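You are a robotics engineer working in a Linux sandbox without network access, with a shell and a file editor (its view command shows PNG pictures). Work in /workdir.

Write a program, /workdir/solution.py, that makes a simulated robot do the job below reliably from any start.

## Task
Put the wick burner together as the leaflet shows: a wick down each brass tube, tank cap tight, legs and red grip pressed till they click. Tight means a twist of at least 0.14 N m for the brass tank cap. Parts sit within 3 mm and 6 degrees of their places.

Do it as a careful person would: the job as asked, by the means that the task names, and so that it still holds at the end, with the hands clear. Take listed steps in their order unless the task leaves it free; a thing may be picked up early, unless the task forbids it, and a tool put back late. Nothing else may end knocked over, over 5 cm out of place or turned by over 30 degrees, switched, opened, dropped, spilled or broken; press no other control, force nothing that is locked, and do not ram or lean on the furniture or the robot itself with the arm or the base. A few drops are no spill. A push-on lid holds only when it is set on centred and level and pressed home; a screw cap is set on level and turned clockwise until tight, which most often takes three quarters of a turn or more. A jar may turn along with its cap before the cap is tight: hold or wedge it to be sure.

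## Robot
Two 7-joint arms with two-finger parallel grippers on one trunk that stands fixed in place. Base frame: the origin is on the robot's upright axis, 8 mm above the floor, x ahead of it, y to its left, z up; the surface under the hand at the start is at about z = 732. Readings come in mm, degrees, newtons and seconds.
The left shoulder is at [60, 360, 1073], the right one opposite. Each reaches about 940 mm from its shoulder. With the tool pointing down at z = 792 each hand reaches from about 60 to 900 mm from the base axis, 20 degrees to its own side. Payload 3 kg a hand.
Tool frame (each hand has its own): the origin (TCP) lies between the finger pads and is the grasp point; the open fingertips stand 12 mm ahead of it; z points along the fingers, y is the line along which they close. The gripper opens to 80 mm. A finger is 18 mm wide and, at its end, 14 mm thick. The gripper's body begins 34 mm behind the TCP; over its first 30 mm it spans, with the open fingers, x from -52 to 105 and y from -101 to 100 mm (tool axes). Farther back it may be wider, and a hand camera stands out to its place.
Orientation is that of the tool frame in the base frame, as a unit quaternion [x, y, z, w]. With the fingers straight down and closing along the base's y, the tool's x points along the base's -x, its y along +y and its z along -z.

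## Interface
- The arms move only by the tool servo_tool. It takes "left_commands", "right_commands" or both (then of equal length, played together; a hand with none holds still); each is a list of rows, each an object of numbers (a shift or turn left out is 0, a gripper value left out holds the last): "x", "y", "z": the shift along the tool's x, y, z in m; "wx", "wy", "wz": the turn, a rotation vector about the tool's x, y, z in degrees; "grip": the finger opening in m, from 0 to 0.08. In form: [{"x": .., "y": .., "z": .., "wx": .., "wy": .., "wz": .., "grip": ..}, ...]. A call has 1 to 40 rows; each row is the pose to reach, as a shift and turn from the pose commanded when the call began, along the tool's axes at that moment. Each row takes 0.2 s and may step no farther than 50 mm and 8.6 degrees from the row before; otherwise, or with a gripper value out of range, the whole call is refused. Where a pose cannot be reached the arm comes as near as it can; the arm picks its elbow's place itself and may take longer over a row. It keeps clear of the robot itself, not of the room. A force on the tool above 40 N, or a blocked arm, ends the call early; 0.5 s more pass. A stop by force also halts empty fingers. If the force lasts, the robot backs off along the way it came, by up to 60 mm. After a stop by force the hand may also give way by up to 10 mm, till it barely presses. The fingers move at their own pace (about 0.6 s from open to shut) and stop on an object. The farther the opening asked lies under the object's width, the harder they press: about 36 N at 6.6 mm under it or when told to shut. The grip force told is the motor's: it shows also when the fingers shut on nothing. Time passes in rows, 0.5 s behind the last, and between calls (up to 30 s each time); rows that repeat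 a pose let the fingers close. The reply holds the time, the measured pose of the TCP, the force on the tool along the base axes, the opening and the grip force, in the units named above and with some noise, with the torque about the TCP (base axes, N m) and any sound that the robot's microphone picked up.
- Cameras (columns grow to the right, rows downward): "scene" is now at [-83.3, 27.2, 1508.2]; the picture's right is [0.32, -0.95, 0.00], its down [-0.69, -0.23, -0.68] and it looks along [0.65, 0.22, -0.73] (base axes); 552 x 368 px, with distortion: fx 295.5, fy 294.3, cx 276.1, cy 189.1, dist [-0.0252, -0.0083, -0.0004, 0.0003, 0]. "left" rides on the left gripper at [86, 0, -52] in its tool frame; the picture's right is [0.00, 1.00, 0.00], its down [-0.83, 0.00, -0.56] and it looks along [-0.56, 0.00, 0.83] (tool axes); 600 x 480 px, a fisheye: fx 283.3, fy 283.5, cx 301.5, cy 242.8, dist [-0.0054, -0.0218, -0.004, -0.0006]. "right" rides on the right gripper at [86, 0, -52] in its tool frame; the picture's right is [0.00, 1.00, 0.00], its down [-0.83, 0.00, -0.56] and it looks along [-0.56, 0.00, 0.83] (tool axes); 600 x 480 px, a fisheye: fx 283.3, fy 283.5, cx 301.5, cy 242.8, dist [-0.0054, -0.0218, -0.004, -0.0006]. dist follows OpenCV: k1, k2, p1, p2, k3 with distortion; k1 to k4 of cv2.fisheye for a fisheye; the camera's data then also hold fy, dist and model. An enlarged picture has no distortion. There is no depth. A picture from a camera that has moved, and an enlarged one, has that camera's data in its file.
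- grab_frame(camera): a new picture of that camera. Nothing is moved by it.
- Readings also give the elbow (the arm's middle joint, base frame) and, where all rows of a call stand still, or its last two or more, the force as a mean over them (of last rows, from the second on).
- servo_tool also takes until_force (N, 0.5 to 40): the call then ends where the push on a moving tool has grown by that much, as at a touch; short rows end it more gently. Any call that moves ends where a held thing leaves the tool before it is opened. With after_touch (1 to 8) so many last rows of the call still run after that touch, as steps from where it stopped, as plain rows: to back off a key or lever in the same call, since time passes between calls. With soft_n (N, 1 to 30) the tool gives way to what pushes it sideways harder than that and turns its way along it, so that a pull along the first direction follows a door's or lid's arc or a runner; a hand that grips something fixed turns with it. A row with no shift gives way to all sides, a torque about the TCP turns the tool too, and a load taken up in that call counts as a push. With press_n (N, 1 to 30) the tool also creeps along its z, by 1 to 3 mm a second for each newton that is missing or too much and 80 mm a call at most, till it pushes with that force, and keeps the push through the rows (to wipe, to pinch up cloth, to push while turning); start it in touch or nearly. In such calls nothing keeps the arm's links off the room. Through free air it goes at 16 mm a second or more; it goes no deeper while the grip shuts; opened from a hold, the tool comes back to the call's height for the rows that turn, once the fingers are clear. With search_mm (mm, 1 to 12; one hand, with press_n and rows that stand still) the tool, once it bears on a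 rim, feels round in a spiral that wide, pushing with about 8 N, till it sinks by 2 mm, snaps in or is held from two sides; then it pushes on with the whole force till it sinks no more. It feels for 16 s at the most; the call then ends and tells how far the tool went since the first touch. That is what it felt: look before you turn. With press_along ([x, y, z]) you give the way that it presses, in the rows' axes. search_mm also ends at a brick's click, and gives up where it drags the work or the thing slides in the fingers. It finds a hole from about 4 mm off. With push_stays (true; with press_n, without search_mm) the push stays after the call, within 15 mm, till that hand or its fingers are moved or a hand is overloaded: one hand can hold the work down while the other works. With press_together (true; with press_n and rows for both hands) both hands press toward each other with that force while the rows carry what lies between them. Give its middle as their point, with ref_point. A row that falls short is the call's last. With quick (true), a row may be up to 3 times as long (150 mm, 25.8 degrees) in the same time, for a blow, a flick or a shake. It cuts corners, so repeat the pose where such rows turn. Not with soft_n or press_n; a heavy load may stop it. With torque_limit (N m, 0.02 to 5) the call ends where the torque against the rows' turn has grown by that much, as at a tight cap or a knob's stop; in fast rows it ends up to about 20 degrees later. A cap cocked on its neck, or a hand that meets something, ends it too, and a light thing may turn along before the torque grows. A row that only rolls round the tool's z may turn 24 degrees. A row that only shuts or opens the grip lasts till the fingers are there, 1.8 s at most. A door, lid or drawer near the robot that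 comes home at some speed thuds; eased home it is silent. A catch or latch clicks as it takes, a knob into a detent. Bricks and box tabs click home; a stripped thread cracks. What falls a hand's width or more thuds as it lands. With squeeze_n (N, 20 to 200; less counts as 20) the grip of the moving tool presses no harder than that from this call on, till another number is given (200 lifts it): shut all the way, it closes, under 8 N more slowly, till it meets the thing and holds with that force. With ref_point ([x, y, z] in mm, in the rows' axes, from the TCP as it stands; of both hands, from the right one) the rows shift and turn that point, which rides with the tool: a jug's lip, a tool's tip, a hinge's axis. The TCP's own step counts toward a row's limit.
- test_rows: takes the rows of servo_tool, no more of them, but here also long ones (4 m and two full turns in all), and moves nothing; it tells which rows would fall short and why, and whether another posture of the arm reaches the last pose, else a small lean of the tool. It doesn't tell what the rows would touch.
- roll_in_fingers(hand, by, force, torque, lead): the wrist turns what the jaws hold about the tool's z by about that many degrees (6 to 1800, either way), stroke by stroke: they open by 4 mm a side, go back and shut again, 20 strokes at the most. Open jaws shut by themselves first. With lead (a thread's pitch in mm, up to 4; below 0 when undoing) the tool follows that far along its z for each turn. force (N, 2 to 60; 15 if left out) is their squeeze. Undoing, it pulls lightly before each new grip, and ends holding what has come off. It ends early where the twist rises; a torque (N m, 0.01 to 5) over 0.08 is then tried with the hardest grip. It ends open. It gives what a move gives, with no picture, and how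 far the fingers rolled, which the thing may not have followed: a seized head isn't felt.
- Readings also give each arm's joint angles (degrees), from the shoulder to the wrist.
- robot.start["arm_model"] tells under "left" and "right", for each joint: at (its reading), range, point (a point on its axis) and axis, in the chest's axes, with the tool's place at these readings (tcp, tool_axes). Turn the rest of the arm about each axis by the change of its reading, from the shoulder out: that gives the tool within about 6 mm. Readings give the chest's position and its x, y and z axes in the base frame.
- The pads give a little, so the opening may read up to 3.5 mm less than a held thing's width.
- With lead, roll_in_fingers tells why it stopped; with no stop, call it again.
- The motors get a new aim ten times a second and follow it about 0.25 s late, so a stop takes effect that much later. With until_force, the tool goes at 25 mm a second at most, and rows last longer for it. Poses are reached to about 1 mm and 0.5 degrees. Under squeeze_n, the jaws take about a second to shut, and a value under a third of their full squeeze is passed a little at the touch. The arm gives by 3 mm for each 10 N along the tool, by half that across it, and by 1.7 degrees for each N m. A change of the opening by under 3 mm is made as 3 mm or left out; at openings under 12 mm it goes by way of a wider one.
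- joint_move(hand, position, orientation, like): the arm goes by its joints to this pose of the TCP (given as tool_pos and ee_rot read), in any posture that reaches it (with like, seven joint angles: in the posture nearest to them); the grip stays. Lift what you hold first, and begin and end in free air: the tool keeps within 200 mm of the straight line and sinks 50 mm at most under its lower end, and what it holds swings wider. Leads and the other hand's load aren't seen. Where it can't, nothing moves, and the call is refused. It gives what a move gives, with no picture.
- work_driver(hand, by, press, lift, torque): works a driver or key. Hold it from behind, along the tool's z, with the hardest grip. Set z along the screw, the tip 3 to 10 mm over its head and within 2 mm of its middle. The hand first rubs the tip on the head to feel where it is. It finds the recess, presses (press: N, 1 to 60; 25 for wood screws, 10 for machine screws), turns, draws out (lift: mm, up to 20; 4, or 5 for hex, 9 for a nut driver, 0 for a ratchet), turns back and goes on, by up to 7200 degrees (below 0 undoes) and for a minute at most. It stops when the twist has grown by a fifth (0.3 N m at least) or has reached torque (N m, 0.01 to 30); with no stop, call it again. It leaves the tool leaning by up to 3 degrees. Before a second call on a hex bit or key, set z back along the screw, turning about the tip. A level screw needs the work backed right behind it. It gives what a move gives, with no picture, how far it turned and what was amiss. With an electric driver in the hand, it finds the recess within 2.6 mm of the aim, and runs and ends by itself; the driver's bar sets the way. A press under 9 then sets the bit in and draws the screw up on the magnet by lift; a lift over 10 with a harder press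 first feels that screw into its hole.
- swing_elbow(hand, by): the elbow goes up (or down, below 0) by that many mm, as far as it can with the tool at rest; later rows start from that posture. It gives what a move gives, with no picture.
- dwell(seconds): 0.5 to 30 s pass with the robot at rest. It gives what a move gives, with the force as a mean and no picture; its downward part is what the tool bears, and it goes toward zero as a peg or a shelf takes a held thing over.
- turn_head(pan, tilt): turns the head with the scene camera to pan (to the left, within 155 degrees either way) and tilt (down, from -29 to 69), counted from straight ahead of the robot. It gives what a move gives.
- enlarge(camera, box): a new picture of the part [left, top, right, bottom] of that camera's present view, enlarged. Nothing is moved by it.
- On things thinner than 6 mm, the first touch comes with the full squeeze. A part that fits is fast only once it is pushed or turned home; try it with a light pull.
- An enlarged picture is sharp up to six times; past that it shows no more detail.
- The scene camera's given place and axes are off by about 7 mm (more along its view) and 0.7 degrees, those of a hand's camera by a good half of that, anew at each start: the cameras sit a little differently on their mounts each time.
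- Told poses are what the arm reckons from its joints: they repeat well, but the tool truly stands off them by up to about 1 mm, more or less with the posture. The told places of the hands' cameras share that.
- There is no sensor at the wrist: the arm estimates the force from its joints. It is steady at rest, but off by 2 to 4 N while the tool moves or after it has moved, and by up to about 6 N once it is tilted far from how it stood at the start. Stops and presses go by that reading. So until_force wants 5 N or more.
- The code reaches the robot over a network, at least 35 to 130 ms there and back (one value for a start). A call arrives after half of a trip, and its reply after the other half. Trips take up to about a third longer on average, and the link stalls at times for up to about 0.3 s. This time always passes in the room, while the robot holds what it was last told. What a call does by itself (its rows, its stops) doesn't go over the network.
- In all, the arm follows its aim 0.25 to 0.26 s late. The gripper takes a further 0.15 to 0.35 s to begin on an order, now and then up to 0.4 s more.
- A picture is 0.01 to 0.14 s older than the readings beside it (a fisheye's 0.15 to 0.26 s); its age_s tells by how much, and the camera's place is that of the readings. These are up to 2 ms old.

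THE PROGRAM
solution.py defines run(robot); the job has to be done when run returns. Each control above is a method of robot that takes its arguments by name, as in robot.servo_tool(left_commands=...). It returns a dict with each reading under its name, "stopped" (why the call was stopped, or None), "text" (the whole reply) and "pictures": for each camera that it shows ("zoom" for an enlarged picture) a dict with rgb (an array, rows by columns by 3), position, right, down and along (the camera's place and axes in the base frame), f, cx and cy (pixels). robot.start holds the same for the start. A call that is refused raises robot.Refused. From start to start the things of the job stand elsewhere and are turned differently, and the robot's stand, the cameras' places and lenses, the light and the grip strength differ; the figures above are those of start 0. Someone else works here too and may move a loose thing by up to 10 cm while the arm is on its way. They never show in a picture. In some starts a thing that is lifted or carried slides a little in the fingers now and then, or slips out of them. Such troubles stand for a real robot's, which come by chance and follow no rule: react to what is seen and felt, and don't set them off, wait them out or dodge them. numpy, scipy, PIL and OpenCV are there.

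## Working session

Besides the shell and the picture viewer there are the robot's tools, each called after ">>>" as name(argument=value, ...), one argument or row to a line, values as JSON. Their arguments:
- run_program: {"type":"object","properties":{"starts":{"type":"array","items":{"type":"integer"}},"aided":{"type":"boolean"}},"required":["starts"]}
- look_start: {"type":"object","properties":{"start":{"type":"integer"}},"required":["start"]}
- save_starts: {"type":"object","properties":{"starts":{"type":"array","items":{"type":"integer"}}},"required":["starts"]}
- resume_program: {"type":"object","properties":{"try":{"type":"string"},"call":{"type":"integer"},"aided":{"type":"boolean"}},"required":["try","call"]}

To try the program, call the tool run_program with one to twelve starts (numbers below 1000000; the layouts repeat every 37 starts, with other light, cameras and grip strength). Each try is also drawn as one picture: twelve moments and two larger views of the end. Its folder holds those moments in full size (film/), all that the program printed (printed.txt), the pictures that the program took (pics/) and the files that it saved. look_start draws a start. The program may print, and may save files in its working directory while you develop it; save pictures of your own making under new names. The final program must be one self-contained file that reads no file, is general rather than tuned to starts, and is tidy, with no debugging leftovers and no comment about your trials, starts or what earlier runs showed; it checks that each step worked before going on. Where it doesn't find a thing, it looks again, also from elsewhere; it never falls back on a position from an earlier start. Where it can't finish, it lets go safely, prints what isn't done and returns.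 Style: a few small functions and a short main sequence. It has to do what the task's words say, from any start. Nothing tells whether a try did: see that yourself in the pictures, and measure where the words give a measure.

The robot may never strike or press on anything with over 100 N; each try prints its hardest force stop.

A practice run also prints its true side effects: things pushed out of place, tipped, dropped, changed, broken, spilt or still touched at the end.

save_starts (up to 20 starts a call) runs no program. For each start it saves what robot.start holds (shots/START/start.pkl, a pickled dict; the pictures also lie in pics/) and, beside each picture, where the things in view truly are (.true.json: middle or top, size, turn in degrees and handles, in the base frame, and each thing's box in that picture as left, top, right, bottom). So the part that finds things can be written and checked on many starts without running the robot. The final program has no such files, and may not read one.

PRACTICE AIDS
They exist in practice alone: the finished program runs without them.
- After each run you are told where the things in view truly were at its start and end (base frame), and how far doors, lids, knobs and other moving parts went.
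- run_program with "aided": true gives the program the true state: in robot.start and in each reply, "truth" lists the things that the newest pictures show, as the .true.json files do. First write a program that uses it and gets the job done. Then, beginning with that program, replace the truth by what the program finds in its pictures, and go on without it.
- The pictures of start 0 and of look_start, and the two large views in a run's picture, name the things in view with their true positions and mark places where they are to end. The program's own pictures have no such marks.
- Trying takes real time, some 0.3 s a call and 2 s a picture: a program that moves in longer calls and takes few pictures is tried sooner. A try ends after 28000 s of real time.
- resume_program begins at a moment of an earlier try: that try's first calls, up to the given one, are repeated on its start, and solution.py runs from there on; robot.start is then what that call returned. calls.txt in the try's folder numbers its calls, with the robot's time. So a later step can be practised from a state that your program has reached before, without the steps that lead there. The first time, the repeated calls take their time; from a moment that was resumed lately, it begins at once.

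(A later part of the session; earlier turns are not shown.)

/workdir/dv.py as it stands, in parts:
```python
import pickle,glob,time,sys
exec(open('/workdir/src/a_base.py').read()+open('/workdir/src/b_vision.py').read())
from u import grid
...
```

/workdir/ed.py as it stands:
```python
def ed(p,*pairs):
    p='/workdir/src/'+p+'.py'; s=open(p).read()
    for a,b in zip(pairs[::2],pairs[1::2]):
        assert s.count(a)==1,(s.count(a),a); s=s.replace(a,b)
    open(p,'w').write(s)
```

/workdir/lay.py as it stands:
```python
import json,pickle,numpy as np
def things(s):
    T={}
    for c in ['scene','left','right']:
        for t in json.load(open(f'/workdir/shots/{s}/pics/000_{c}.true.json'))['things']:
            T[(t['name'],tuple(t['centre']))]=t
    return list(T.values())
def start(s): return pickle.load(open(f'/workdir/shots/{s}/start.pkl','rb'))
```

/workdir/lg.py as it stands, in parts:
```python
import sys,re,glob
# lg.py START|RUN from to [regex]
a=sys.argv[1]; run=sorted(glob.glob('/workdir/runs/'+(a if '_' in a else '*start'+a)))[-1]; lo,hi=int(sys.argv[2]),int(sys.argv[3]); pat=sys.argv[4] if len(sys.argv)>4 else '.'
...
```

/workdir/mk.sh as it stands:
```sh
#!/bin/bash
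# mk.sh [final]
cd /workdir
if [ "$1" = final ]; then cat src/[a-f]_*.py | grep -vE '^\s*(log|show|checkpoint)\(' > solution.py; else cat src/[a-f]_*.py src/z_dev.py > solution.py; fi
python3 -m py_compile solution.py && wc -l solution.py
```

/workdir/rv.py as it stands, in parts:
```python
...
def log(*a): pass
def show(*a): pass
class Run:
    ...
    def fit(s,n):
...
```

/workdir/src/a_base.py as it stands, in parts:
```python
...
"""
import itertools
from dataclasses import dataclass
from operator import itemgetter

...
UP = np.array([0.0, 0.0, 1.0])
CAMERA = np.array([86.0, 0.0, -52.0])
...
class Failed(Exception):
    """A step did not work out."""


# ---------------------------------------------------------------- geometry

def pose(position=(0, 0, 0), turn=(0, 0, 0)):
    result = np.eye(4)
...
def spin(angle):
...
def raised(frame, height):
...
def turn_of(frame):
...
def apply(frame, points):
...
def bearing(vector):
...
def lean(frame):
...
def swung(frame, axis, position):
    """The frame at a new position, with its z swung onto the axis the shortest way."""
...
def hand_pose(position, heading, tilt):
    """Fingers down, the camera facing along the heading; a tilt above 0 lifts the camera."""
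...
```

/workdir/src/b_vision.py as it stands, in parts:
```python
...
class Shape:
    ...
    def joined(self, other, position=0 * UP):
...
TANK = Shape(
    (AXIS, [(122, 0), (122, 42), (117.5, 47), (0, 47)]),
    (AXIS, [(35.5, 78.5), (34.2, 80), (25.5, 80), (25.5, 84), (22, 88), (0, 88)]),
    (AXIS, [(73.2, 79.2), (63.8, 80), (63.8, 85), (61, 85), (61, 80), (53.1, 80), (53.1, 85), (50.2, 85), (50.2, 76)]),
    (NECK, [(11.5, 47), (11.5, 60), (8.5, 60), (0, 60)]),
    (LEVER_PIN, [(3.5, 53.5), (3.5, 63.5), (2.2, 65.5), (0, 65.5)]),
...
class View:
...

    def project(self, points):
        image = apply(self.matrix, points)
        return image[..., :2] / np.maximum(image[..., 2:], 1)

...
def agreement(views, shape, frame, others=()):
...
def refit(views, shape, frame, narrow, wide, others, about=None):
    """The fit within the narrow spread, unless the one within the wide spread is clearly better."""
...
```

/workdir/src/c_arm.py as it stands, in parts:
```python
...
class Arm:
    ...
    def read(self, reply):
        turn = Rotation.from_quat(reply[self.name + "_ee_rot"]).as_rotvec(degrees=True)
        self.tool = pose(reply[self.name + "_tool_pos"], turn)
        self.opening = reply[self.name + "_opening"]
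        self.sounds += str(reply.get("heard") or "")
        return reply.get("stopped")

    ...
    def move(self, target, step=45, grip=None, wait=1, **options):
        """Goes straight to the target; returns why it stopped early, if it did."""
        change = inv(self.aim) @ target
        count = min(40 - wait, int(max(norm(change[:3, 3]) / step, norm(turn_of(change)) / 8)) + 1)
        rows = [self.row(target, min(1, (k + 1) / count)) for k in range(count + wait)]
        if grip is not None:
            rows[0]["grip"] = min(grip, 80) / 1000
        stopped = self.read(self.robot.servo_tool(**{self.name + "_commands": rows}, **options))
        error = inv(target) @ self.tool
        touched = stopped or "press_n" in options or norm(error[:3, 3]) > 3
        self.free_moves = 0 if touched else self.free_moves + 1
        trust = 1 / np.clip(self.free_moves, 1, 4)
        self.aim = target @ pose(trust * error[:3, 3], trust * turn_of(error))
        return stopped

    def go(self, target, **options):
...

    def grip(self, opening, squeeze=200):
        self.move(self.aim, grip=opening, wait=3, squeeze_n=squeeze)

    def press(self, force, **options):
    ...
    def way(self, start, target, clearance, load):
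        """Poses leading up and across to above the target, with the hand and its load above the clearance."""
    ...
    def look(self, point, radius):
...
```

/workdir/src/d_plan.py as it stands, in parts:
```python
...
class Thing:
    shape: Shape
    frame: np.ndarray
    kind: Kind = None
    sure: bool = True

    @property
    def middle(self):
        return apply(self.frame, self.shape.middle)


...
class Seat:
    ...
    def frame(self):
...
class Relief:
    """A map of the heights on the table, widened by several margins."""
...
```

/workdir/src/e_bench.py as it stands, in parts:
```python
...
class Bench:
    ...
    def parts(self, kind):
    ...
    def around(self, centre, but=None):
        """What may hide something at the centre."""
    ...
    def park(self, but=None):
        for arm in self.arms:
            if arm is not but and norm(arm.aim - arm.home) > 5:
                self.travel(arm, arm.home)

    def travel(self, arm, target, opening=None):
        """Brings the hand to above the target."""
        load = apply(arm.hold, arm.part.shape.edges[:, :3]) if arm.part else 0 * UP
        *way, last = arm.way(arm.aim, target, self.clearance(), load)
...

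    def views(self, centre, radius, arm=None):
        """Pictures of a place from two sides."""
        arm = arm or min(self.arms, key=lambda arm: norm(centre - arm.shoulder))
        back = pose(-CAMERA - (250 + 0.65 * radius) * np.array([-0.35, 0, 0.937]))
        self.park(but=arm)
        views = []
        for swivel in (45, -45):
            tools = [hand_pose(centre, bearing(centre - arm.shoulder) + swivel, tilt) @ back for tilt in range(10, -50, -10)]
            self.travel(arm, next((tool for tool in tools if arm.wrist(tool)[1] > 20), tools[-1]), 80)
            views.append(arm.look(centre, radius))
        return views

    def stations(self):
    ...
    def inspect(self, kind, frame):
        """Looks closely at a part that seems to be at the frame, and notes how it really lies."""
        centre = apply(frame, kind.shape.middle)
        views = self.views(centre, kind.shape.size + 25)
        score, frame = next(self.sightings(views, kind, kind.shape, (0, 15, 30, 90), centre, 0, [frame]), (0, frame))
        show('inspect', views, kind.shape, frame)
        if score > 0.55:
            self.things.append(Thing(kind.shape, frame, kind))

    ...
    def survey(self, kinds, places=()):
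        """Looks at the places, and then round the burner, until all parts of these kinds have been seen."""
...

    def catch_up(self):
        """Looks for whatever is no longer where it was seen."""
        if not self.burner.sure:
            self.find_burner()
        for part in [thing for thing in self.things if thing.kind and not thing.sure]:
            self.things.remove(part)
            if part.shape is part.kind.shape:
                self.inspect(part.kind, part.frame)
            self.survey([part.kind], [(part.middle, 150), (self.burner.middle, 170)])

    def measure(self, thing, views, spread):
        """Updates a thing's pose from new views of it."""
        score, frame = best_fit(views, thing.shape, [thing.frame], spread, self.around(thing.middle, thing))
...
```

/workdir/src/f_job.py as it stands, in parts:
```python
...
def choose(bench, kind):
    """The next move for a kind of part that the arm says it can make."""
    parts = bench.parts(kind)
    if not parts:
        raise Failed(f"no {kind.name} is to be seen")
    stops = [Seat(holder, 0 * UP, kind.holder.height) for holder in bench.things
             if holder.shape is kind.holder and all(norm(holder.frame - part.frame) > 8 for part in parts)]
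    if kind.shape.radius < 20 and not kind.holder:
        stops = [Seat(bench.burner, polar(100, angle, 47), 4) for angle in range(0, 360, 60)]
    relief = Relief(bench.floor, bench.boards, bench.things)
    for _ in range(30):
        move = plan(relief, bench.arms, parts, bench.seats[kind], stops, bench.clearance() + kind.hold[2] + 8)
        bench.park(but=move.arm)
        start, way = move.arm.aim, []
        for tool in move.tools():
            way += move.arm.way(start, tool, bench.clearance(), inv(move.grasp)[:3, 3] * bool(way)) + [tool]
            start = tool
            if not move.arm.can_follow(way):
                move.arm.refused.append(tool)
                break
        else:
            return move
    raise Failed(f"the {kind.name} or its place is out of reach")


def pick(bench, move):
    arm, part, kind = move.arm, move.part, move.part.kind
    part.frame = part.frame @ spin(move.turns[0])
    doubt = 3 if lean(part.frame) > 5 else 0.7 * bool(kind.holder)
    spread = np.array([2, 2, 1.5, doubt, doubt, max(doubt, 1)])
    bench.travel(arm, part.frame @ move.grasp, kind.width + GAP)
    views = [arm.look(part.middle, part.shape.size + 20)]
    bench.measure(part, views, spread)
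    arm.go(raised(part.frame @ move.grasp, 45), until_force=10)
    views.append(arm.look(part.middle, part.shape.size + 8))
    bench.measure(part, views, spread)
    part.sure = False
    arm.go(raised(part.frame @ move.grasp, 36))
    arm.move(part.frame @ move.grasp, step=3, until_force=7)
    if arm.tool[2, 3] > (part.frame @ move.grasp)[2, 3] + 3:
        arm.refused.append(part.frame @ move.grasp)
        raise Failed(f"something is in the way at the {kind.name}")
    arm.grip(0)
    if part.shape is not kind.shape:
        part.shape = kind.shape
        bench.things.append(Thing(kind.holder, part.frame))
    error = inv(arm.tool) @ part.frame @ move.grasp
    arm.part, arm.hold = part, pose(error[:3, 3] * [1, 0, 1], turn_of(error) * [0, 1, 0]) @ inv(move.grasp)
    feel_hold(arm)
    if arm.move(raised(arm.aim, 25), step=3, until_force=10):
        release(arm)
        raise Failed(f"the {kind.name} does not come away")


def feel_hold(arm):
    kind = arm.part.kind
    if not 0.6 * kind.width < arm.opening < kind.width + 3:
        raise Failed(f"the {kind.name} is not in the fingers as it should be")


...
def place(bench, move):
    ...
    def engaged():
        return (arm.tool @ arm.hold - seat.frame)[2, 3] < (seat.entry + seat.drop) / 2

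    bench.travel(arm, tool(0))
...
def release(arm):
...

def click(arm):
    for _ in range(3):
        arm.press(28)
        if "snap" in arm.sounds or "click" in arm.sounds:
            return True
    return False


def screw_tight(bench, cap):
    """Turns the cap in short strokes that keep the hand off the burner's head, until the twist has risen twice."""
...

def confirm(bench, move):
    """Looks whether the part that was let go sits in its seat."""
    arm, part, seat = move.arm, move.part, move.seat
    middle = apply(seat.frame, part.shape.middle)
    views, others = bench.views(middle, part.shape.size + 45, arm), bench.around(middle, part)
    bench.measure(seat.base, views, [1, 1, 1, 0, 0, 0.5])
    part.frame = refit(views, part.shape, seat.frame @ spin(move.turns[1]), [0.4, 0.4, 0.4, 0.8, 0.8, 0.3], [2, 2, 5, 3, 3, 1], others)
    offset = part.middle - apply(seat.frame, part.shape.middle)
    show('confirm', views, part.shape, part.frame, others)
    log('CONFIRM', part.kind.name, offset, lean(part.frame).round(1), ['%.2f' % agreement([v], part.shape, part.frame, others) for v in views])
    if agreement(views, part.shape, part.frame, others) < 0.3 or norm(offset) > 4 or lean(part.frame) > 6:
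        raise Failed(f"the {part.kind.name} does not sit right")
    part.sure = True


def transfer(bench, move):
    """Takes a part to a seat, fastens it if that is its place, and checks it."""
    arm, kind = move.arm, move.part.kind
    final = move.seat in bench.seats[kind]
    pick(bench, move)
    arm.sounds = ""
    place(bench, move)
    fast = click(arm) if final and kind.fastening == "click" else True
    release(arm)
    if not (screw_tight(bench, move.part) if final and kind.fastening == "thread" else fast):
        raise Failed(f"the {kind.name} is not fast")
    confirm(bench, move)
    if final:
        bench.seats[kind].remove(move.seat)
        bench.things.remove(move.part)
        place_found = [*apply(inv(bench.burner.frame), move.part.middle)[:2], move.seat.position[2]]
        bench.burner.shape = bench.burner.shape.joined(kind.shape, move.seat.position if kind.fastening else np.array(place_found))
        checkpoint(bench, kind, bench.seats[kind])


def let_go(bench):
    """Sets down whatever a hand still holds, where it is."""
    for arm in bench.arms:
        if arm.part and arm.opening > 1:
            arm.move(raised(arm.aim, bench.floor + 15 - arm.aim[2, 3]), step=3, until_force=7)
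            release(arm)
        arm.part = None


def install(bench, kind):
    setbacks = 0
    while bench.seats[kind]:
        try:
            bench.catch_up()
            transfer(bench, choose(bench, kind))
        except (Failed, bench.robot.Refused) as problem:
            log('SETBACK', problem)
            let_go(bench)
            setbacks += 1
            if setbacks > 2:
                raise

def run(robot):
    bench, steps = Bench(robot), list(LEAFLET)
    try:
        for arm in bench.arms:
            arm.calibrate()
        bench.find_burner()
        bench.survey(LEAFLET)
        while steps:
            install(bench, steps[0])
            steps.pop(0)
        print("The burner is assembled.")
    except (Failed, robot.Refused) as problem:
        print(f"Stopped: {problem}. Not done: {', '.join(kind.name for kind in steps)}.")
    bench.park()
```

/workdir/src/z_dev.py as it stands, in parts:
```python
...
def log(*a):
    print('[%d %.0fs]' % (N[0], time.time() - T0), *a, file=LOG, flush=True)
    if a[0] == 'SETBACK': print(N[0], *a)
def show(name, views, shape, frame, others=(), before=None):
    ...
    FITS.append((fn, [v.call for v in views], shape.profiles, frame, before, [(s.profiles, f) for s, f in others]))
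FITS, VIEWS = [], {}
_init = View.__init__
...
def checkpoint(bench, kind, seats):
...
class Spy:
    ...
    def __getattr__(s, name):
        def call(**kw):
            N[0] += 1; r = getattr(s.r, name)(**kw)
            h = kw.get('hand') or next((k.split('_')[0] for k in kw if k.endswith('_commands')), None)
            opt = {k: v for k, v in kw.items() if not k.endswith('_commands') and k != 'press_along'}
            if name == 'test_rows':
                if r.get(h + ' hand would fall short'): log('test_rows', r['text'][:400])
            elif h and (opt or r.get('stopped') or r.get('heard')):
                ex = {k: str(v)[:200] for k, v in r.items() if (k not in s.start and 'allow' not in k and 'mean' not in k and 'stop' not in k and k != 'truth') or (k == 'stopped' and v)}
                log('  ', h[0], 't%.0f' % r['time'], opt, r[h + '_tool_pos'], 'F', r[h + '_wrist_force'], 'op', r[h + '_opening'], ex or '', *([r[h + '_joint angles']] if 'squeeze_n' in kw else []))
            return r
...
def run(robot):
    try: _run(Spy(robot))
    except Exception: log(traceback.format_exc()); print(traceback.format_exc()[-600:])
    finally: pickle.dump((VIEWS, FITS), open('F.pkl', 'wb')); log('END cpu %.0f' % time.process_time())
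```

View /workdir/v/a.png

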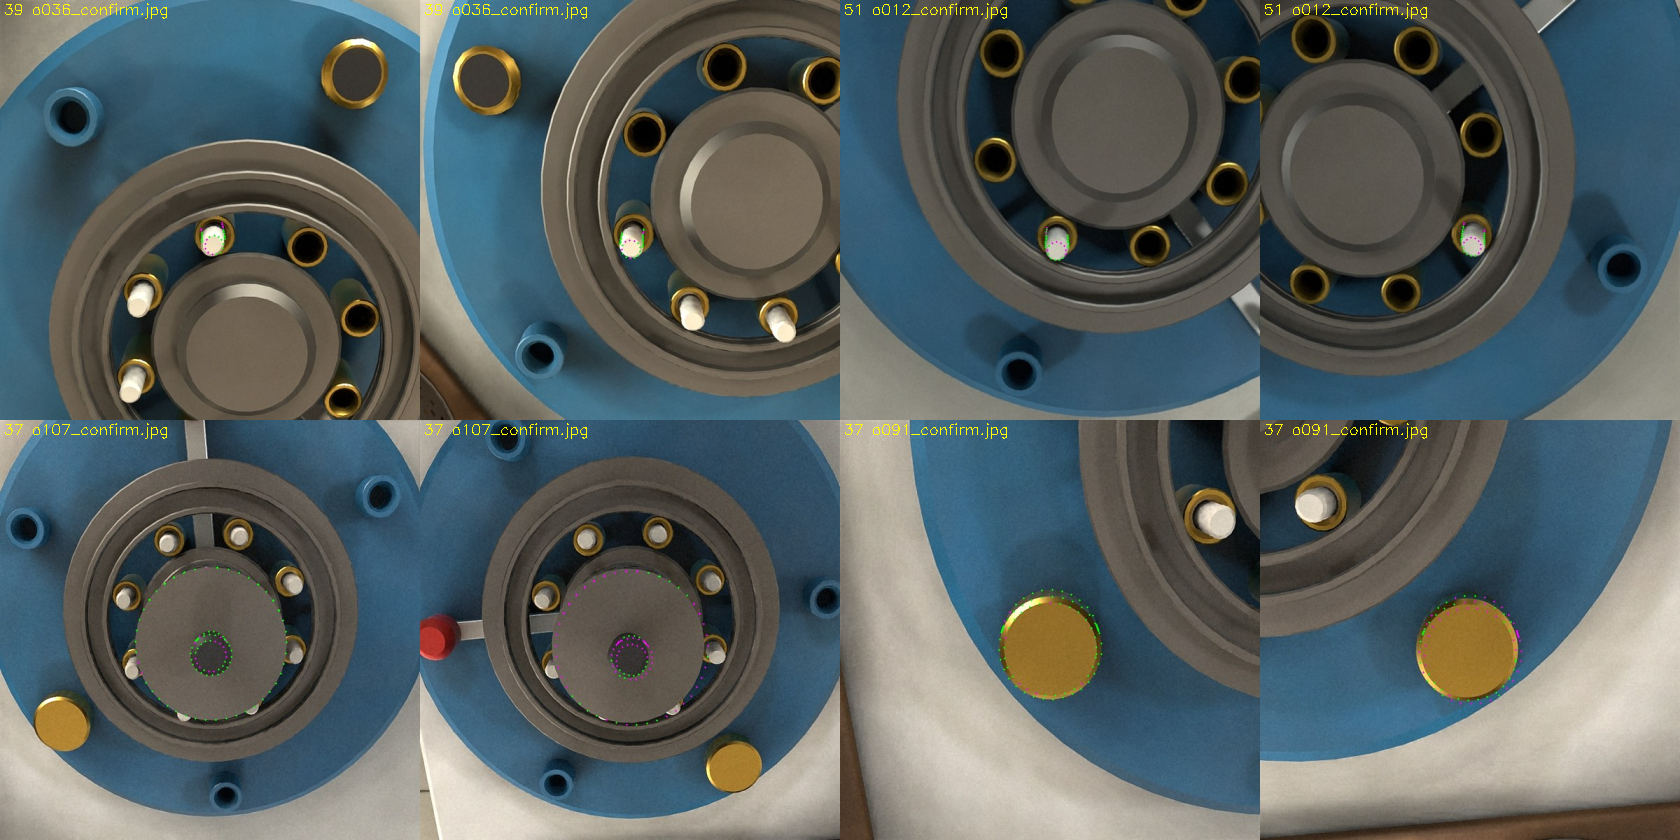

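```bash
cd /workdir && python3 lg.py 37 261 300 | cut -c1-170; echo; python3 lg.py 37 480 520 | cut -c1-220
```

```text
261 o075 r122 [0.73 0.74] [592.9 254.6 738.1] lean 0.0 d [-0.8 -0.4 0.3] rot [0. 0. 0.2]
261 o076_confirm r10 [0.88 0.81] [515.8 190.5 793.6] lean 0.6
261 CONFIRM red grip [0.42 0.54 1.55] 0.6 [0.8 0.8]
261 DONE red grip 0
261 plan tank cap cost 31.9 hop 28.0+4.0 left (0 11)
263 test_rows left hand would fall short: row 3 4 (row 3: joint 7 at its end (1 is at the shoulder); short by 22.0 mm and 23.0 degrees; another posture of the arm reaches
263 plan tank cap cost 36.1 hop 32.1+4.0 left (0 11)
264 test_rows left hand would fall short: row 3 4 (row 3: joint 7 at its end (1 is at the shoulder); short by 40.0 mm and 41.0 degrees; another posture of the arm reaches
264 plan tank cap cost 36.5 hop 32.5+4.0 left (0 11)
265 test_rows left hand would fall short: row 3 4 (row 3: joint 7 at its end (1 is at the shoulder); short by 32.0 mm and 32.0 degrees; another posture of the arm reaches
265 plan tank cap cost 37.6 hop 13.8+5.0 right (10 8) stop
270 o077 r16 [0.92] [693.8 94.4 746.7] lean 1.1 d [0.2 2.9 -0.3] rot [4.7 3.5 -4.1]
272 o078 r16 [0.66 0.87] [693.3 94.2 745.6] lean 0.4 d [-0.4 -0.1 -1.0] rot [-0.8 0.4 1.1]
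274 r t515 uf7 [656.1 15.8 935.1] F [-0.9 0.6 -1.1] op 40.0 right hand out of reach approached as far as the arm can: row 1 (row 1: joint 1 at its end (1 is at the should
274 SETBACK something is in the way at the tank cap
280 o079_inspect r16 [0.92 0.55] [693.7 91.7 747.1] lean 0.0
280 plan tank cap cost 33.1 hop 27.4+5.7 left (20 11)
285 o080 r16 [0.88] [693.1 93.7 746.7] lean 0.0 d [-0.5 1.9 -0.3] rot [0. 0. -0.7]
287 o081 r16 [0.89 0.43] [693.1 93.7 746.5] lean 0.0 d [-0.0 0.0 -0.1] rot [0. 0. 0.0]
289 l t544 uf7 [689.5 95.0 767.7] F [1.4 2.0 -0.1] op 40.0
290 l t546 squeeze_n: 200 [689.5 95.0 767.8] F [1.5 2.1 0.0] op 29.9 [-137.7 -47.8 163.4 104.9 42.5 11.5 -207.2]
295 o082_hold r16 [0.92] [687.9 219.1 923.3] lean 0.7 d [0.4 -0.3 0.2] rot [-0.8 -0.4 -0.1]
296 o083 r122 [0.64] [592.0 253.8 737.3] lean 0.0 d [-0.8 -0.8 -0.8] rot [0. 0. -0.3]
298 o084 r122 [0.62 0.48] [592.0 254.2 738.1] lean 0.0 d [0.0 0.3 0.8] rot [0. 0. -0.0]
299 o085_hold r16 [0.90] [686.4 218.3 809.9] lean 0.1 d [-0.0 0.1 0.0] rot [0.1 -0.1 -0.2]

480 o130 r122 [0.62 0.52] [592.5 251.6 737.8] lean 0.0 d [0.7 -0.6 0.4] rot [0. 0. -0.0]
480 o131_confirm r7 [0.61 0.59] [671.6 312.9 786.8] lean 0.3
480 CONFIRM leg [-0.29 -0.93 -0.04] 0.3 [0.6 0.5]
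480 DONE leg 2
480 plan leg cost 9.1 hop 6.3+2.8 right (-10 8)
485 o132 r11 [0.79] [796.0 -140.6 754.9] lean 0.2 d [0.3 -0.9 -0.8] rot [-0.0 -0.2 1.0]
487 o133 r11 [0.51 0.75] [795.5 -139.9 754.8] lean 0.3 d [-0.5 0.7 -0.1] rot [0.1 -0.0 0.2]
489 r t1008 uf7 [794.7 -141.0 873.2] F [-2.4 1.2 -1.5] op 23.0
490 r t1010 squeeze_n: 200 [794.8 -140.8 872.5] F [-2.5 0.9 -2.2] op 13.9 [152.8 -79.6 -103.7 75.1 -80.7 70.5 27.3]
494 o134_hold r7 [0.62] [666.2 46.9 951.4] lean 0.5 d [0.5 -0.2 0.1] rot [0.1 -0.1 -0.1]
495 o135 r122 [0.67] [593.9 253.1 736.5] lean 0.0 d [1.3 1.4 -1.3] rot [0. 0. 0.6]
497 o136 r122 [0.63 0.70] [593.6 253.9 735.9] lean 0.0 d [-0.3 0.8 -0.5] rot [0. 0. -0.1]
498 o137_hold r7 [0.64] [659.8 53.9 947.0] lean 1.0 d [0.0 0.2 -0.2] rot [0.1 -0.0 0.0]
500 r t1023 uf7 [651.2 59.3 1058.4] F [-1.8 1.0 -1.9] op 13.9 right hand out of reach approached as far as the arm can: row 1 (row 1: joint 1 at its end (1 is at the shoulder); short by 6.0 mm and 0.0 degrees)
500 height [153.19 -229.31 155.54]
502 o138 r122 [0.68 0.71] [593.6 253.6 736.0] lean 0.0 d [-0.0 -0.2 0.1] rot [0. 0. -0.1]
503 o139_hold r7 [0.61] [651.7 61.6 940.8] lean 0.7 d [-0.1 -0.3 0.4] rot [-0.1 0.1 0.4]
505 r t1029 uf7 [643.7 66.1 1052.5] F [-1.5 1.1 -1.9] op 13.9 right hand out of reach approached as far as the arm can: row 1 (row 1: joint 1 at its end (1 is at the shoulder); short by 7.0 mm and 0.0 degrees)
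505 height [146.33 -221.79 149.95]
506 r t1042 press_n: 8 search_mm: 4 [643.4 66.7 972.0] F [-1.7 0.9 -2.1] op 13.9
506 height after search [146.03 -221.19 69.45]
508 o140 r122 [0.64 0.66] [593.6 253.9 736.4] lean 0.0 d [0.0 0.3 0.3] rot [0. 0. -0.1]
509 o141_hold r7 [0.62] [638.1 82.7 852.6] lean 2.1 d [0.8 1.0 0.3] rot [0.5 -0.4 -0.2]
511 r t1048 uf7 [634.9 79.1 969.9] F [-1.5 1.1 -2.5] op 13.9 right hand out of reach approached as far as the arm can: row 1 (row 1: joint 1 at its end (1 is at the shoulder); short by 6.0 mm and 1.0 degrees)
511 height [138.23 -208.18 67.24]
512 r t1061 press_n: 8 search_mm: 4 [634.2 79.6 889.8] F [-2.2 2.0 -2.2] op 13.9
512 height after search [137.53 -207.68 -12.86]
513 r t1064 press_n: 28 [635.0 80.8 864.1] F [-2.3 0.1 25.9] op 13.9
514 r t1068 press_n: 28 [635.0 80.6 864.0] F [-2.3 0.6 27.1] op 13.9
515 r t1072 press_n: 28 [635.2 80.8 864.0] F [-3.0 0.2 27.1] op 13.9
516 SETBACK the leg is not fast
518 r t1080 [390.2 -529.6 1072.3] F [-2.0 1.5 -2.3] op 23.0 heard: thud thud
```

```bash
cd /workdir && for r in 017_start37 016_start46 014_start7 014_start21; do echo $r; grep squeeze_n runs/$r/log.txt | sed -E "s/^\[([0-9]+) [0-9]+s\] +(.) t[0-9]+ \{[^}]*\} (\[[^]]*\]).*op [0-9.]+ +/\1 \2 \3 /; s/\.[0-9]//g; s/,//g" | paste - - ; done; python3 -c "
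from lay import *
m=start(0)['arm_model']['right']
print([ (j['range']) for j in m['joints']] if 'joints' in m else m)
import numpy as np
for s in range(0,37,5): print(s,[np.round(start(s)[h+'_joint angles']).astype(int).tolist() for h in('left','right')])
"; grep -m1 "out of reach" runs/017_start37/log.txt | cut -c1-600
```

```text
017_start37
43 l [282 532 791] [-155 -10 135 169 63 8 -43]	68 l [306 551 790] [-141 -19 122 163 70 17 -46]
93 l [330 569 789] [-143 -25 121 158 68 23 -45]	118 l [353 587 791] [-146 -27 122 153 67 25 -44]
143 l [376 605 792] [-147 -32 121 148 67 30 -43]	168 l [401 623 791] [-149 -36 122 143 66 33 -43]
193 l [424 642 792] [-151 -40 122 137 65 38 -41]	218 l [449 659 791] [-152 -46 120 132 67 42 -42]
244 r [637 13 759] [52 50 -20 98 32 26 -19]	290 l [689 95 767] [-137 -47 163 104 42 11 -207]
362 l [751 -27 802] [-119 -76 124 63 64 58 -24]	387 l [704 28 773] [-115 -73 124 76 62 63 0]
412 l [800 172 807] [-130 -69 127 75 61 53 -21]	437 l [879 56 829] [-136 -87 119 39 52 45 23]
462 l [785 -89 871] [-122 -69 137 62 56 35 -22]	490 r [794 -140 872] [152 -79 -103 75 -80 70 27]
626 r [832 -112 872] [157 -83 -103 69 -87 61 27]	759 l [651 106 854] [-97 -78 99 100 80 78 -36]
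016_start46
45 r [581 114 787] [31 50 12 87 -13 43 10]	68 r [612 114 785] [31 54 11 78 -12 48 7]
91 r [672 109 786] [38 63 -1 60 2 55 87]	114 r [642 113 784] [31 59 10 70 -11 52 0]
137 r [703 110 784] [30 63 9 64 -10 42 1]	160 r [731 107 785] [28 64 9 66 -10 30 -0]
183 r [759 104 787] [30 69 5 56 -8 33 9]	218 r [788 102 786] [29 73 5 53 -10 23 6]
014_start7
60 l [602 432 797] [-6 26 -1 133 0 10 2]	87 l [557 -166 775] [34 55 16 79 -18 47 -3]
112 r [606 -172 772] [-2 41 28 130 38 -23 -48]	188 r [488 -336 805] [11 15 -12 156 -23 -5 33]
210 r [574 -225 781] [9 27 3 135 -6 6 1]	236 r [643 -7 909] [19 34 13 94 -9 53 3]
258 r [663 -181 816] [7 35 9 108 -9 36 -20]	280 r [697 -322 838] [0 33 3 107 -3 39 -11]
302 r [530 -412 878] [-3 7 -2 143 0 29 2]	325 r [557 -371 881] [-1 9 0 138 0 31 -2]
353 l [601 84 912] [11 22 16 114 -8 43 8]	367 l [596 90 910] [10 21 16 116 -8 43 7]
014_start21
43 r [591 104 790] [12 57 36 85 -38 50 20]	69 r [536 -501 753] [-21 30 -1 137 -45 1 20]
93 r [628 -496 765] [-37 38 20 127 -0 0 -40]	162 r [535 -640 797] [-27 27 -1 129 23 17 -45]
184 r [600 -552 772] [-15 33 -3 126 5 10 -1]	206 r [727 -479 805] [-9 42 -1 96 1 40 -9]
228 r [725 -618 828] [-18 46 -3 85 3 48 -25]	250 r [598 -699 870] [-20 27 -11 115 8 28 2]
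273 r [575 -743 871] [-23 31 -13 106 10 43 -6]	300 r [683 -216 901] [7 27 5 106 -3 46 25]
{'at': [31.68, 23.55, 4.37, 90.04, -1.9, 66.46, 36.44], 'range': [[-164.0, 164.0], [-99.0, 99.0], [-164.0, 164.0], [6.0, 174.0], [-164.0, 164.0], [-33.0, 179.0], [-209.0, 119.0]], 'point': [[60.0, -360.0, 0.0], [60.0, -360.0, 0.0], [167.4, -293.7, 289.7], [228.3, -248.7, 256.8], [539.6, -22.2, 179.2], [539.6, -22.2, 179.2], [610.4, 30.1, 72.2]], 'axis': [[0.0, 0.0, 1.0], [-0.5252, 0.851, 0.0], [0.34, 0.2099, 0.9167], [-0.5832, 0.8118, 0.0305], [0.7375, 0.5448, -0.3991], [-0.5942, 0.8043, 0.0], [0.0002, 0.0002, -1.0]], 'slides': [False, False, False, False, False, False, False], 'tcp': [610.4, 30.1, -27.8], 'tool_axes': [[-1.0, -0.0002, -0.0002], [-0.0002, 1.0, 0.0002], [0.0002, 0.0002, -1.0]]}
0 [[-13, -38, 2, 160, 2, 57, -12], [32, 24, 4, 90, -2, 66, 36]]
5 [[18, 6, 5, 121, -1, 53, 23], [5, -2, 3, 129, 0, 53, 8]]
10 [[36, -13, 7, 129, 2, 64, 42], [-14, -24, 3, 155, 2, 50, -12]]
15 [[33, -2, 4, 125, 0, 56, 37], [1, -32, 0, 149, 0, 63, 1]]
20 [[10, -1, 5, 119, 0, 62, 15], [-50, -21, 0, 144, 0, 57, -50]]
25 [[1, -9, 4, 131, 1, 58, 4], [10, 5, 6, 115, 0, 60, 15]]
30 [[30, 7, 7, 117, -1, 56, 37], [-1, -31, 0, 145, 0, 66, -1]]
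35 [[15, 23, 6, 99, -3, 58, 23], [-60, -16, 1, 148, 0, 48, -59]]
[271 627s]    r t513 {'until_force': 10} [654.7, 14.9, 937.3] F [-1.8, 0.3, -0.6] op 40.0 {'right hand out of reach, approached as far as the arm can': 'row 1 (row 1: joint 1 at its end (1 is at the shoulder); short by 38.0 mm and 4.0 degrees)'}
```

```bash
cd /workdir
python3 - <<'E'
from ed import ed
ed('c_arm','''        self.opening = reply[self.name + "_opening"]
''','''        self.opening = reply[self.name + "_opening"]
        self.twisted = abs(reply[self.name + "_joint angles"][2]) > 80
''',
'''        stopped = self.read(self.robot.servo_tool(**{self.name + "_commands": rows}, **options))
        error = inv(target) @ self.tool
        touched = stopped or "press_n" in options or norm(error[:3, 3]) > 3
        self.free_moves = 0 if touched else self.free_moves + 1
        trust = 1 / np.clip(self.free_moves, 1, 4)
        self.aim = target @ pose(trust * error[:3, 3], trust * turn_of(error))
        return stopped
''','''        reply = self.robot.servo_tool(**{self.name + "_commands": rows}, **options)
        stopped = self.read(reply)
        error = inv(target) @ self.tool
        astray = norm(error[:3, 3]) > 3 or norm(turn_of(error)) > 3
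        self.free_moves = 0 if stopped or astray or "press_n" in options else self.free_moves + 1
        trust = 1 / np.clip(self.free_moves, 1, 4)
        self.aim = target @ pose(trust * error[:3, 3], trust * turn_of(error))
        if astray and "out of reach" in reply["text"]:
            raise OutOfReach(f"the {self.name} arm falls short")
        return stopped
''',
'''    def grip(self, opening, squeeze=200):
        self.move(self.aim, grip=opening, wait=3, squeeze_n=squeeze)
''','''    def grip(self, opening):
        self.move(self.aim, grip=opening, wait=3, squeeze_n=200)

    def unwind(self):
        """Goes home by the joints, into the plain posture with the elbow up."""
        self.read(self.robot.joint_move(hand=self.name, position=self.home[:3, 3].tolist(), orientation=[0, 1, 0, 0],
                                        like=[27 * self.side, -30, 0, 148, 0, 62, 27 * self.side]))
        self.aim, self.free_moves = self.tool, 0
''')
ed('a_base','''    """A step did not work out."""
''','''    """A step did not work out."""


class OutOfReach(Failed):
    """An arm could not follow."""
''')
ed('b_vision','''    def project(self, points):''','''    def align(self, shape, frame):
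        """Shifts the camera so that the shape shows just where the frame says."""
        self.matrix = self.matrix @ fit([self], shape, frame, [1.5, 1.5, 0.5, 0, 0, 0.3]) @ inv(frame)

    def project(self, points):''')
ed('e_bench','''            if arm is not but and norm(arm.aim - arm.home) > 5:
                self.travel(arm, arm.home)

    def travel(self, arm, target, opening=None):
        """Brings the hand to above the target."""
        load''','''            if arm.twisted or arm is not but and norm(arm.aim - arm.home) > 5:
                self.go_home(arm)

    def go_home(self, arm):
        with suppress(OutOfReach):
            self.cross(arm, arm.home)
        if arm.twisted or norm(arm.aim - arm.home) > 5:
            log('UNWIND', arm.name, arm.tool[:3, 3])
            arm.unwind()

    def travel(self, arm, target, opening=None):
        """Brings the hand to above the target, starting afresh from home if the arm winds up on the way."""
        with suppress(OutOfReach):
            self.cross(arm, target, opening)
            if not arm.twisted:
                return
        self.go_home(arm)
        self.cross(arm, target, opening)

    def cross(self, arm, target, opening=None):
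        load''',
'''    def views(self, centre, radius, arm=None):
        """Pictures of a place from two sides."""
        arm = arm or min(self.arms, key=lambda arm: norm(centre - arm.shoulder))
        back = pose(-CAMERA - (250 + 0.65 * radius) * np.array([-0.35, 0, 0.937]))
        self.park(but=arm)
        views = []
        for swivel in (45, -45):
            tools = [hand_pose(centre, bearing(centre - arm.shoulder) + swivel, tilt) @ back for tilt in range(10, -50, -10)]
            self.travel(arm, next((tool for tool in tools if arm.wrist(tool)[1] > 20), tools[-1]), 80)
            views.append(arm.look(centre, radius))
        return views
''','''    def views(self, centre, radius, slant=10):
        """Pictures of a place from two sides, at about that slant from straight above."""
        arm = min(self.arms, key=lambda arm: abs(norm((centre - arm.shoulder)[:2]) - 450))
        back = pose(-CAMERA - (250 + 0.65 * radius) * np.array([-0.35, 0, 0.937]))
        self.park(but=arm)
        views = []
        for side in (1, -1):
            options = []
            for swivel, tilt in itertools.product((45, 60, 75), range(30, -50, -10)):
                tool = hand_pose(centre, bearing(centre - arm.shoulder) + side * swivel, tilt) @ back
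                wrist, spare, _ = arm.wrist(tool)
                cramped = max(0, 20 - spare, (150 - norm((wrist - arm.shoulder)[:2])) / 2)
                options.append((abs(20 - tilt - slant) + swivel / 2 + 3 * cramped, tool))
            with suppress(OutOfReach):
                self.travel(arm, min(options, key=first)[1], 80)
            views.append(arm.look(centre, radius))
        return views
''',
'views = self.views(centre, kind.shape.size + 25)','views = self.views(centre, kind.shape.size + 25, 30)')
ed('a_base','import itertools\n','import itertools\nfrom contextlib import suppress\n')
ed('d_plan','''    sure: bool = True
''','''    sure: bool = True
    fast: bool = False
''')
s=open('src/f_job.py').read()
i=s.index('def confirm('); j=s.index('def run(')
s=s[:i]+'''def transfer(bench, move):
    """Takes a part to a seat and, if that is its place, fastens it."""
    arm, part = move.arm, move.part
    fastening = move.seat in bench.seats[part.kind] and part.kind.fastening
    pick(bench, move)
    origin, arm.sounds = part.frame, ""
    try:
        lift(arm)
        place(bench, move)
    except Failed:
        put_back(bench, arm, origin)
        raise
    part.fast = fastening == "click" and click(arm)
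    release(arm)
    part.frame, part.sure = move.seat.frame @ spin(move.turns[1]), True
    part.fast = part.fast or fastening == "thread" and screw_tight(bench, part)
    if fastening and not part.fast:
        raise Failed(f"the {part.kind.name} is not fast")


def confirm(bench, part, seat):
    """Looks whether a part sits right, and if so counts it as a piece of the burner."""
    burner, kind = bench.burner, part.kind
    middle = apply(seat.frame, part.shape.middle)
    views, others = bench.views(middle, part.shape.size + 45, 40), bench.around(middle, part)
    bench.measure(burner, views, [1, 1, 1, 0, 0, 0.5])
    for view in views:
        view.align(burner.shape, burner.frame)
    seated = swung(part.frame, UP, seat.frame[:3, 3])
    part.frame = refit(views, part.shape, seated, [0.4, 0.4, 0.4, 0.8, 0.8, 0.3], [2, 2, 5, 3, 3, 1], others)
    part.sure = agreement(views, part.shape, part.frame, others) > 0.4
    show('confirm', views, part.shape, part.frame, others)
    log('CONFIRM', kind.name, part.middle - middle, lean(part.frame).round(1), ['%.2f' % agreement([v], part.shape, part.frame, others) for v in views])
    if not part.sure:
        raise Failed(f"the {kind.name} is not in its place")
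    if norm(part.middle - middle) < 3.5 and lean(part.frame) < 6:
        bench.seats[kind].remove(seat)
        bench.things.remove(part)
        burner.shape = burner.shape.joined(part.shape, apply(inv(burner.frame), part.middle) - part.shape.middle)
        checkpoint(bench, kind, bench.seats[kind])
        return True


def advance(bench, kind):
    """Checks a part that seems to be in its place; failing that, brings one there."""
    bench.catch_up(kind)
    for part, seat in itertools.product(bench.parts(kind), bench.seats[kind]):
        if norm((part.frame - seat.frame)[:3, 3]) < 12 and (part.fast or not kind.fastening) and confirm(bench, part, seat):
            return
    transfer(bench, choose(bench, kind))


def install(bench, kind):
    problem = Failed(f"the {kind.name} does not sit right")
    for _ in range(2 * len(kind.places) + 5):
        try:
            advance(bench, kind)
        except (Failed, bench.robot.Refused) as setback:
            log('SETBACK', setback)
            problem = setback
        if not bench.seats[kind]:
            return
    raise problem


'''+s[j:]
open('src/f_job.py','w').write(s)
ed('f_job','''    feel_hold(arm)
    if arm.move(raised(arm.aim, 25), step=3, until_force=10):
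        release(arm)
        raise Failed(f"the {kind.name} does not come away")
''','''

def lift(arm):
    feel_hold(arm)
    if arm.move(raised(arm.aim, 25), step=3, until_force=10):
        raise Failed(f"the {arm.part.kind.name} does not come away")
    feel_hold(arm)
''',
'''    if not 0.6 * kind.width < arm.opening < kind.width + 3:''','''    if not max(0.8, 0.8 * kind.width - 2) < arm.opening < kind.width + 3:''',
'''def click(arm):''','''def put_back(bench, arm, origin):
    """Sets the part down where it came from, if it is still in the fingers."""
    if arm.opening > 0.8:
        tool = origin @ inv(arm.hold)
        with suppress(Failed):
            if norm((tool - arm.aim)[:2, 3]) > 10:
                bench.travel(arm, tool)
            arm.go(raised(tool, 25), until_force=10)
            arm.go(tool, step=3, until_force=7)
    release(arm)


def click(arm):''',
'''        return (arm.tool @ arm.hold - seat.frame)[2, 3] < (seat.entry + seat.drop) / 2
''','''        offset = (arm.tool @ arm.hold - seat.frame)[:3, 3]
        return offset[2] < (seat.entry + seat.drop) / 2 and norm(offset[:2]) < 8
''',
'''    parts = bench.parts(kind)
    if not parts:
        raise Failed(f"no {kind.name} is to be seen")
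''','''    parts = [part for part in bench.parts(kind) if not part.fast]
    if not parts:
        raise Failed(f"no {kind.name} is to be seen")
''',
'''    relief = Relief(bench.floor, bench.boards, bench.things)
''','''    parts = [part for part in parts if norm((part.middle - bench.burner.middle)[:2]) < TANK.radius] or parts
    relief = Relief(bench.floor, bench.boards, bench.things)
''')
ed('e_bench','''    def catch_up(self):
        """Looks for whatever is no longer where it was seen."""''','''    def catch_up(self, kind):
        """Looks for whatever is no longer where it was seen."""''',
'''            self.survey([part.kind], [(part.middle, 150), (self.burner.middle, 170)])
''','''            self.survey([part.kind], [(part.middle, 150), (self.burner.middle, 170)])
        if not self.parts(kind):
            self.survey([kind], [(self.burner.middle, 170)])
''')
ed('z_dev','''            opt = {k''','''            if h and name != 'test_rows': JOINTS.append((N[0], h, r[h + '_tool_pos'], r[h + '_joint angles'], r[h + '_opening']))
            opt = {k''','FITS, VIEWS = [], {}','FITS, VIEWS, JOINTS = [], {}, []',"finally: pickle","finally: pickle.dump(JOINTS, open('J.pkl', 'wb')); pickle",
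"elif h and (opt or r.get('stopped') or r.get('heard')):","elif h and (opt or r.get('stopped') or r.get('heard') or 'out of reach' in r['text']):",
"print(N[0], *a)","print(N[0], str(a[1])[:70])")
E
./mk.sh
```

```text
1113 solution.py
```

>>> run_program(
  starts=[37,51,46],
)

```text
start 37: the program ran to its end; ended at 665 s after 293 calls; force stops 1, the hardest at 40 N; side effects: none; picture: runs/018_start37/film.png
truly, at the start (base frame, mm): wick burner tank middle [593.0, 255.0, 781.0], turned -50.0 degrees; cotton wick middle [282.0, 533.0, 772.0], turned 37.0 degrees; cotton wick middle [306.0, 552.0, 772.0], turned 37.0 degrees; cotton wick middle [329.0, 570.0, 772.0], turned 37.0 degrees; cotton wick middle [353.0, 588.0, 772.0], turned 37.0 degrees; cotton wick middle [377.0, 606.0, 772.0], turned 37.0 degrees; cotton wick middle [401.0, 624.0, 772.0], turned 37.0 degrees; cotton wick middle [425.0, 643.0, 772.0], turned 37.0 degrees; cotton wick middle [449.0, 661.0, 772.0], turned 37.0 degrees; small pierced sleeve middle [754.0, -27.0, 779.0], turned -143.0 degrees; large pierced sleeve middle [794.0, 117.0, 779.0], turned -143.0 degrees; burner jacket middle [894.0, -9.0, 791.0], turned -153.0 degrees; flame spreader middle [704.0, 29.0, 761.0], turned -143.0 degrees; pan ring middle [462.0, 496.0, 759.0], turned -65.0 degrees; burner leg middle [796.0, -140.0, 825.0], turned -143.0 degrees; burner leg middle [835.0, -110.0, 825.0], turned -143.0 degrees
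truly, at the end (base frame, mm): wick burner tank middle [593.0, 255.0, 781.0], turned -50.0 degrees; cotton wick middle [573.0, 217.0, 810.0], turned -8.0 degrees; cotton wick middle [630.0, 235.0, 810.0], turned -10.0 degrees; cotton wick middle [634.0, 268.0, 810.0], turned -11.0 degrees; cotton wick middle [605.0, 214.0, 810.0], turned -10.0 degrees; cotton wick middle [612.0, 293.0, 810.0], turned -10.0 degrees; cotton wick middle [580.0, 296.0, 810.0], turned -11.0 degrees; cotton wick middle [552.0, 242.0, 810.0], turned -11.0 degrees; cotton wick middle [449.0, 660.0, 772.0], turned 38.0 degrees; small pierced sleeve middle [754.0, -27.0, 779.0], turned -143.0 degrees; large pierced sleeve middle [794.0, 117.0, 779.0], turned -143.0 degrees; burner jacket middle [894.0, -9.0, 791.0], turned -153.0 degrees; flame spreader middle [704.0, 29.0, 761.0], turned -143.0 degrees; pan ring middle [462.0, 496.0, 759.0], turned -65.0 degrees; burner leg middle [796.0, -140.0, 825.0], turned -143.0 degrees; burner leg middle [835.0, -110.0, 825.0], turned -143.0 degrees
269 the wick is not in its place
292 no way to bring the wick to its place
292 no way to bring the wick to its place
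292 no way to bring the wick to its place
292 no way to bring the wick to its place
292 no way to bring the wick to its place
Stopped: no way to bring the wick to its place. Not done: wick, red grip, tank cap, small sleeve, flame spreader, large sleeve, jacket, leg, pan ring.

start 51: the program ran to its end; ended at 1218 s after 551 calls; force stops 0; side effects: none; picture: runs/018_start51/film.png
truly, at the start (base frame, mm): wick burner tank middle [730.0, -334.0, 794.0], turned 178.0 degrees; cotton wick middle [582.0, 104.0, 785.0], turned -3.0 degrees; cotton wick middle [612.0, 103.0, 785.0], turned -3.0 degrees; cotton wick middle [642.0, 101.0, 785.0], turned -3.0 degrees; cotton wick middle [672.0, 99.0, 785.0], turned -3.0 degrees; cotton wick middle [702.0, 97.0, 785.0], turned -3.0 degrees; cotton wick middle [732.0, 96.0, 785.0], turned -3.0 degrees; cotton wick middle [762.0, 94.0, 785.0], turned -3.0 degrees; cotton wick middle [792.0, 92.0, 785.0], turned -3.0 degrees; small pierced sleeve middle [597.0, -632.0, 792.0], turned 178.0 degrees; large pierced sleeve middle [720.0, -546.0, 792.0], turned 178.0 degrees; burner jacket middle [713.0, -696.0, 804.0], turned 178.0 degrees; flame spreader middle [595.0, -557.0, 773.0], turned 178.0 degrees; pan ring middle [751.0, -70.0, 772.0], turned -163.0 degrees; burner leg middle [557.0, -745.0, 837.0], turned 178.0 degrees; burner leg middle [607.0, -747.0, 837.0], turned 178.0 degrees
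truly, at the end (base frame, mm): wick burner tank middle [731.0, -332.0, 794.0], turned 177.0 degrees; cotton wick middle [771.0, -318.0, 823.0], turned -34.0 degrees; cotton wick middle [745.0, -372.0, 823.0], turned -41.0 degrees; cotton wick middle [769.0, -350.0, 823.0], turned -40.0 degrees; cotton wick middle [749.0, -294.0, 823.0], turned -2.0 degrees; cotton wick middle [717.0, -292.0, 823.0], turned -39.0 degrees; cotton wick middle [712.0, -371.0, 823.0], turned -40.0 degrees; cotton wick middle [692.0, -313.0, 823.0], turned -26.0 degrees; cotton wick middle [691.0, -347.0, 823.0], turned -37.0 degrees; small pierced sleeve middle [730.0, -332.0, 862.0], turned -131.0 degrees; large pierced sleeve middle [730.0, -332.0, 862.0], turned -173.0 degrees; burner jacket middle [732.0, -333.0, 874.0], turned -165.0 degrees; flame spreader middle [731.0, -332.0, 900.0], turned -174.0 degrees; pan ring middle [730.0, -341.0, 938.0], turned 177.0 degrees; burner leg middle [725.0, -432.0, 868.0], turned -149.0 degrees; burner leg middle [647.0, -277.0, 868.0], turned -149.0 degrees
The burner is assembled.

start 46: the program ran to its end; ended at 1228 s after 563 calls; force stops 0; side effects: none; picture: runs/018_start46/film.png
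truly, at the start (base frame, mm): wick burner tank middle [705.0, -309.0, 776.0], turned -88.0 degrees; cotton wick middle [582.0, 115.0, 767.0], turned -3.0 degrees; cotton wick middle [612.0, 114.0, 767.0], turned -3.0 degrees; cotton wick middle [642.0, 112.0, 767.0], turned -3.0 degrees; cotton wick middle [672.0, 111.0, 767.0], turned -3.0 degrees; cotton wick middle [702.0, 109.0, 767.0], turned -3.0 degrees; cotton wick middle [732.0, 108.0, 767.0], turned -3.0 degrees; cotton wick middle [762.0, 106.0, 767.0], turned -3.0 degrees; cotton wick middle [792.0, 105.0, 767.0], turned -3.0 degrees; small pierced sleeve middle [626.0, -625.0, 774.0], turned 180.0 degrees; large pierced sleeve middle [746.0, -535.0, 774.0], turned 180.0 degrees; burner jacket middle [744.0, -685.0, 786.0], turned 180.0 degrees; flame spreader middle [621.0, -550.0, 756.0], turned 180.0 degrees; pan ring middle [679.0, -56.0, 754.0], turned 177.0 degrees; burner leg middle [591.0, -740.0, 820.0], turned 180.0 degrees; burner leg middle [641.0, -740.0, 820.0], turned 180.0 degrees
truly, at the end (base frame, mm): wick burner tank middle [707.0, -309.0, 776.0], turned -87.0 degrees; cotton wick middle [748.0, -323.0, 805.0], turned -37.0 degrees; cotton wick middle [722.0, -268.0, 805.0], turned -40.0 degrees; cotton wick middle [746.0, -290.0, 805.0], turned 48.0 degrees; cotton wick middle [726.0, -348.0, 805.0], turned -73.0 degrees; cotton wick middle [689.0, -269.0, 805.0], turned -35.0 degrees; cotton wick middle [693.0, -349.0, 805.0], turned -23.0 degrees; cotton wick middle [667.0, -294.0, 805.0], turned -28.0 degrees; cotton wick middle [669.0, -326.0, 805.0], turned -33.0 degrees; small pierced sleeve middle [708.0, -309.0, 844.0], turned -118.0 degrees; large pierced sleeve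 middle [708.0, -309.0, 844.0], turned -127.0 degrees; burner jacket middle [707.0, -309.0, 856.0], turned -168.0 degrees; flame spreader middle [708.0, -309.0, 883.0], turned -162.0 degrees; pan ring middle [703.0, -317.0, 920.0], turned 153.0 degrees; burner leg middle [653.0, -224.0, 851.0], turned -169.0 degrees; burner leg middle [661.0, -397.0, 851.0], turned -111.0 degrees
The burner is assembled.
```

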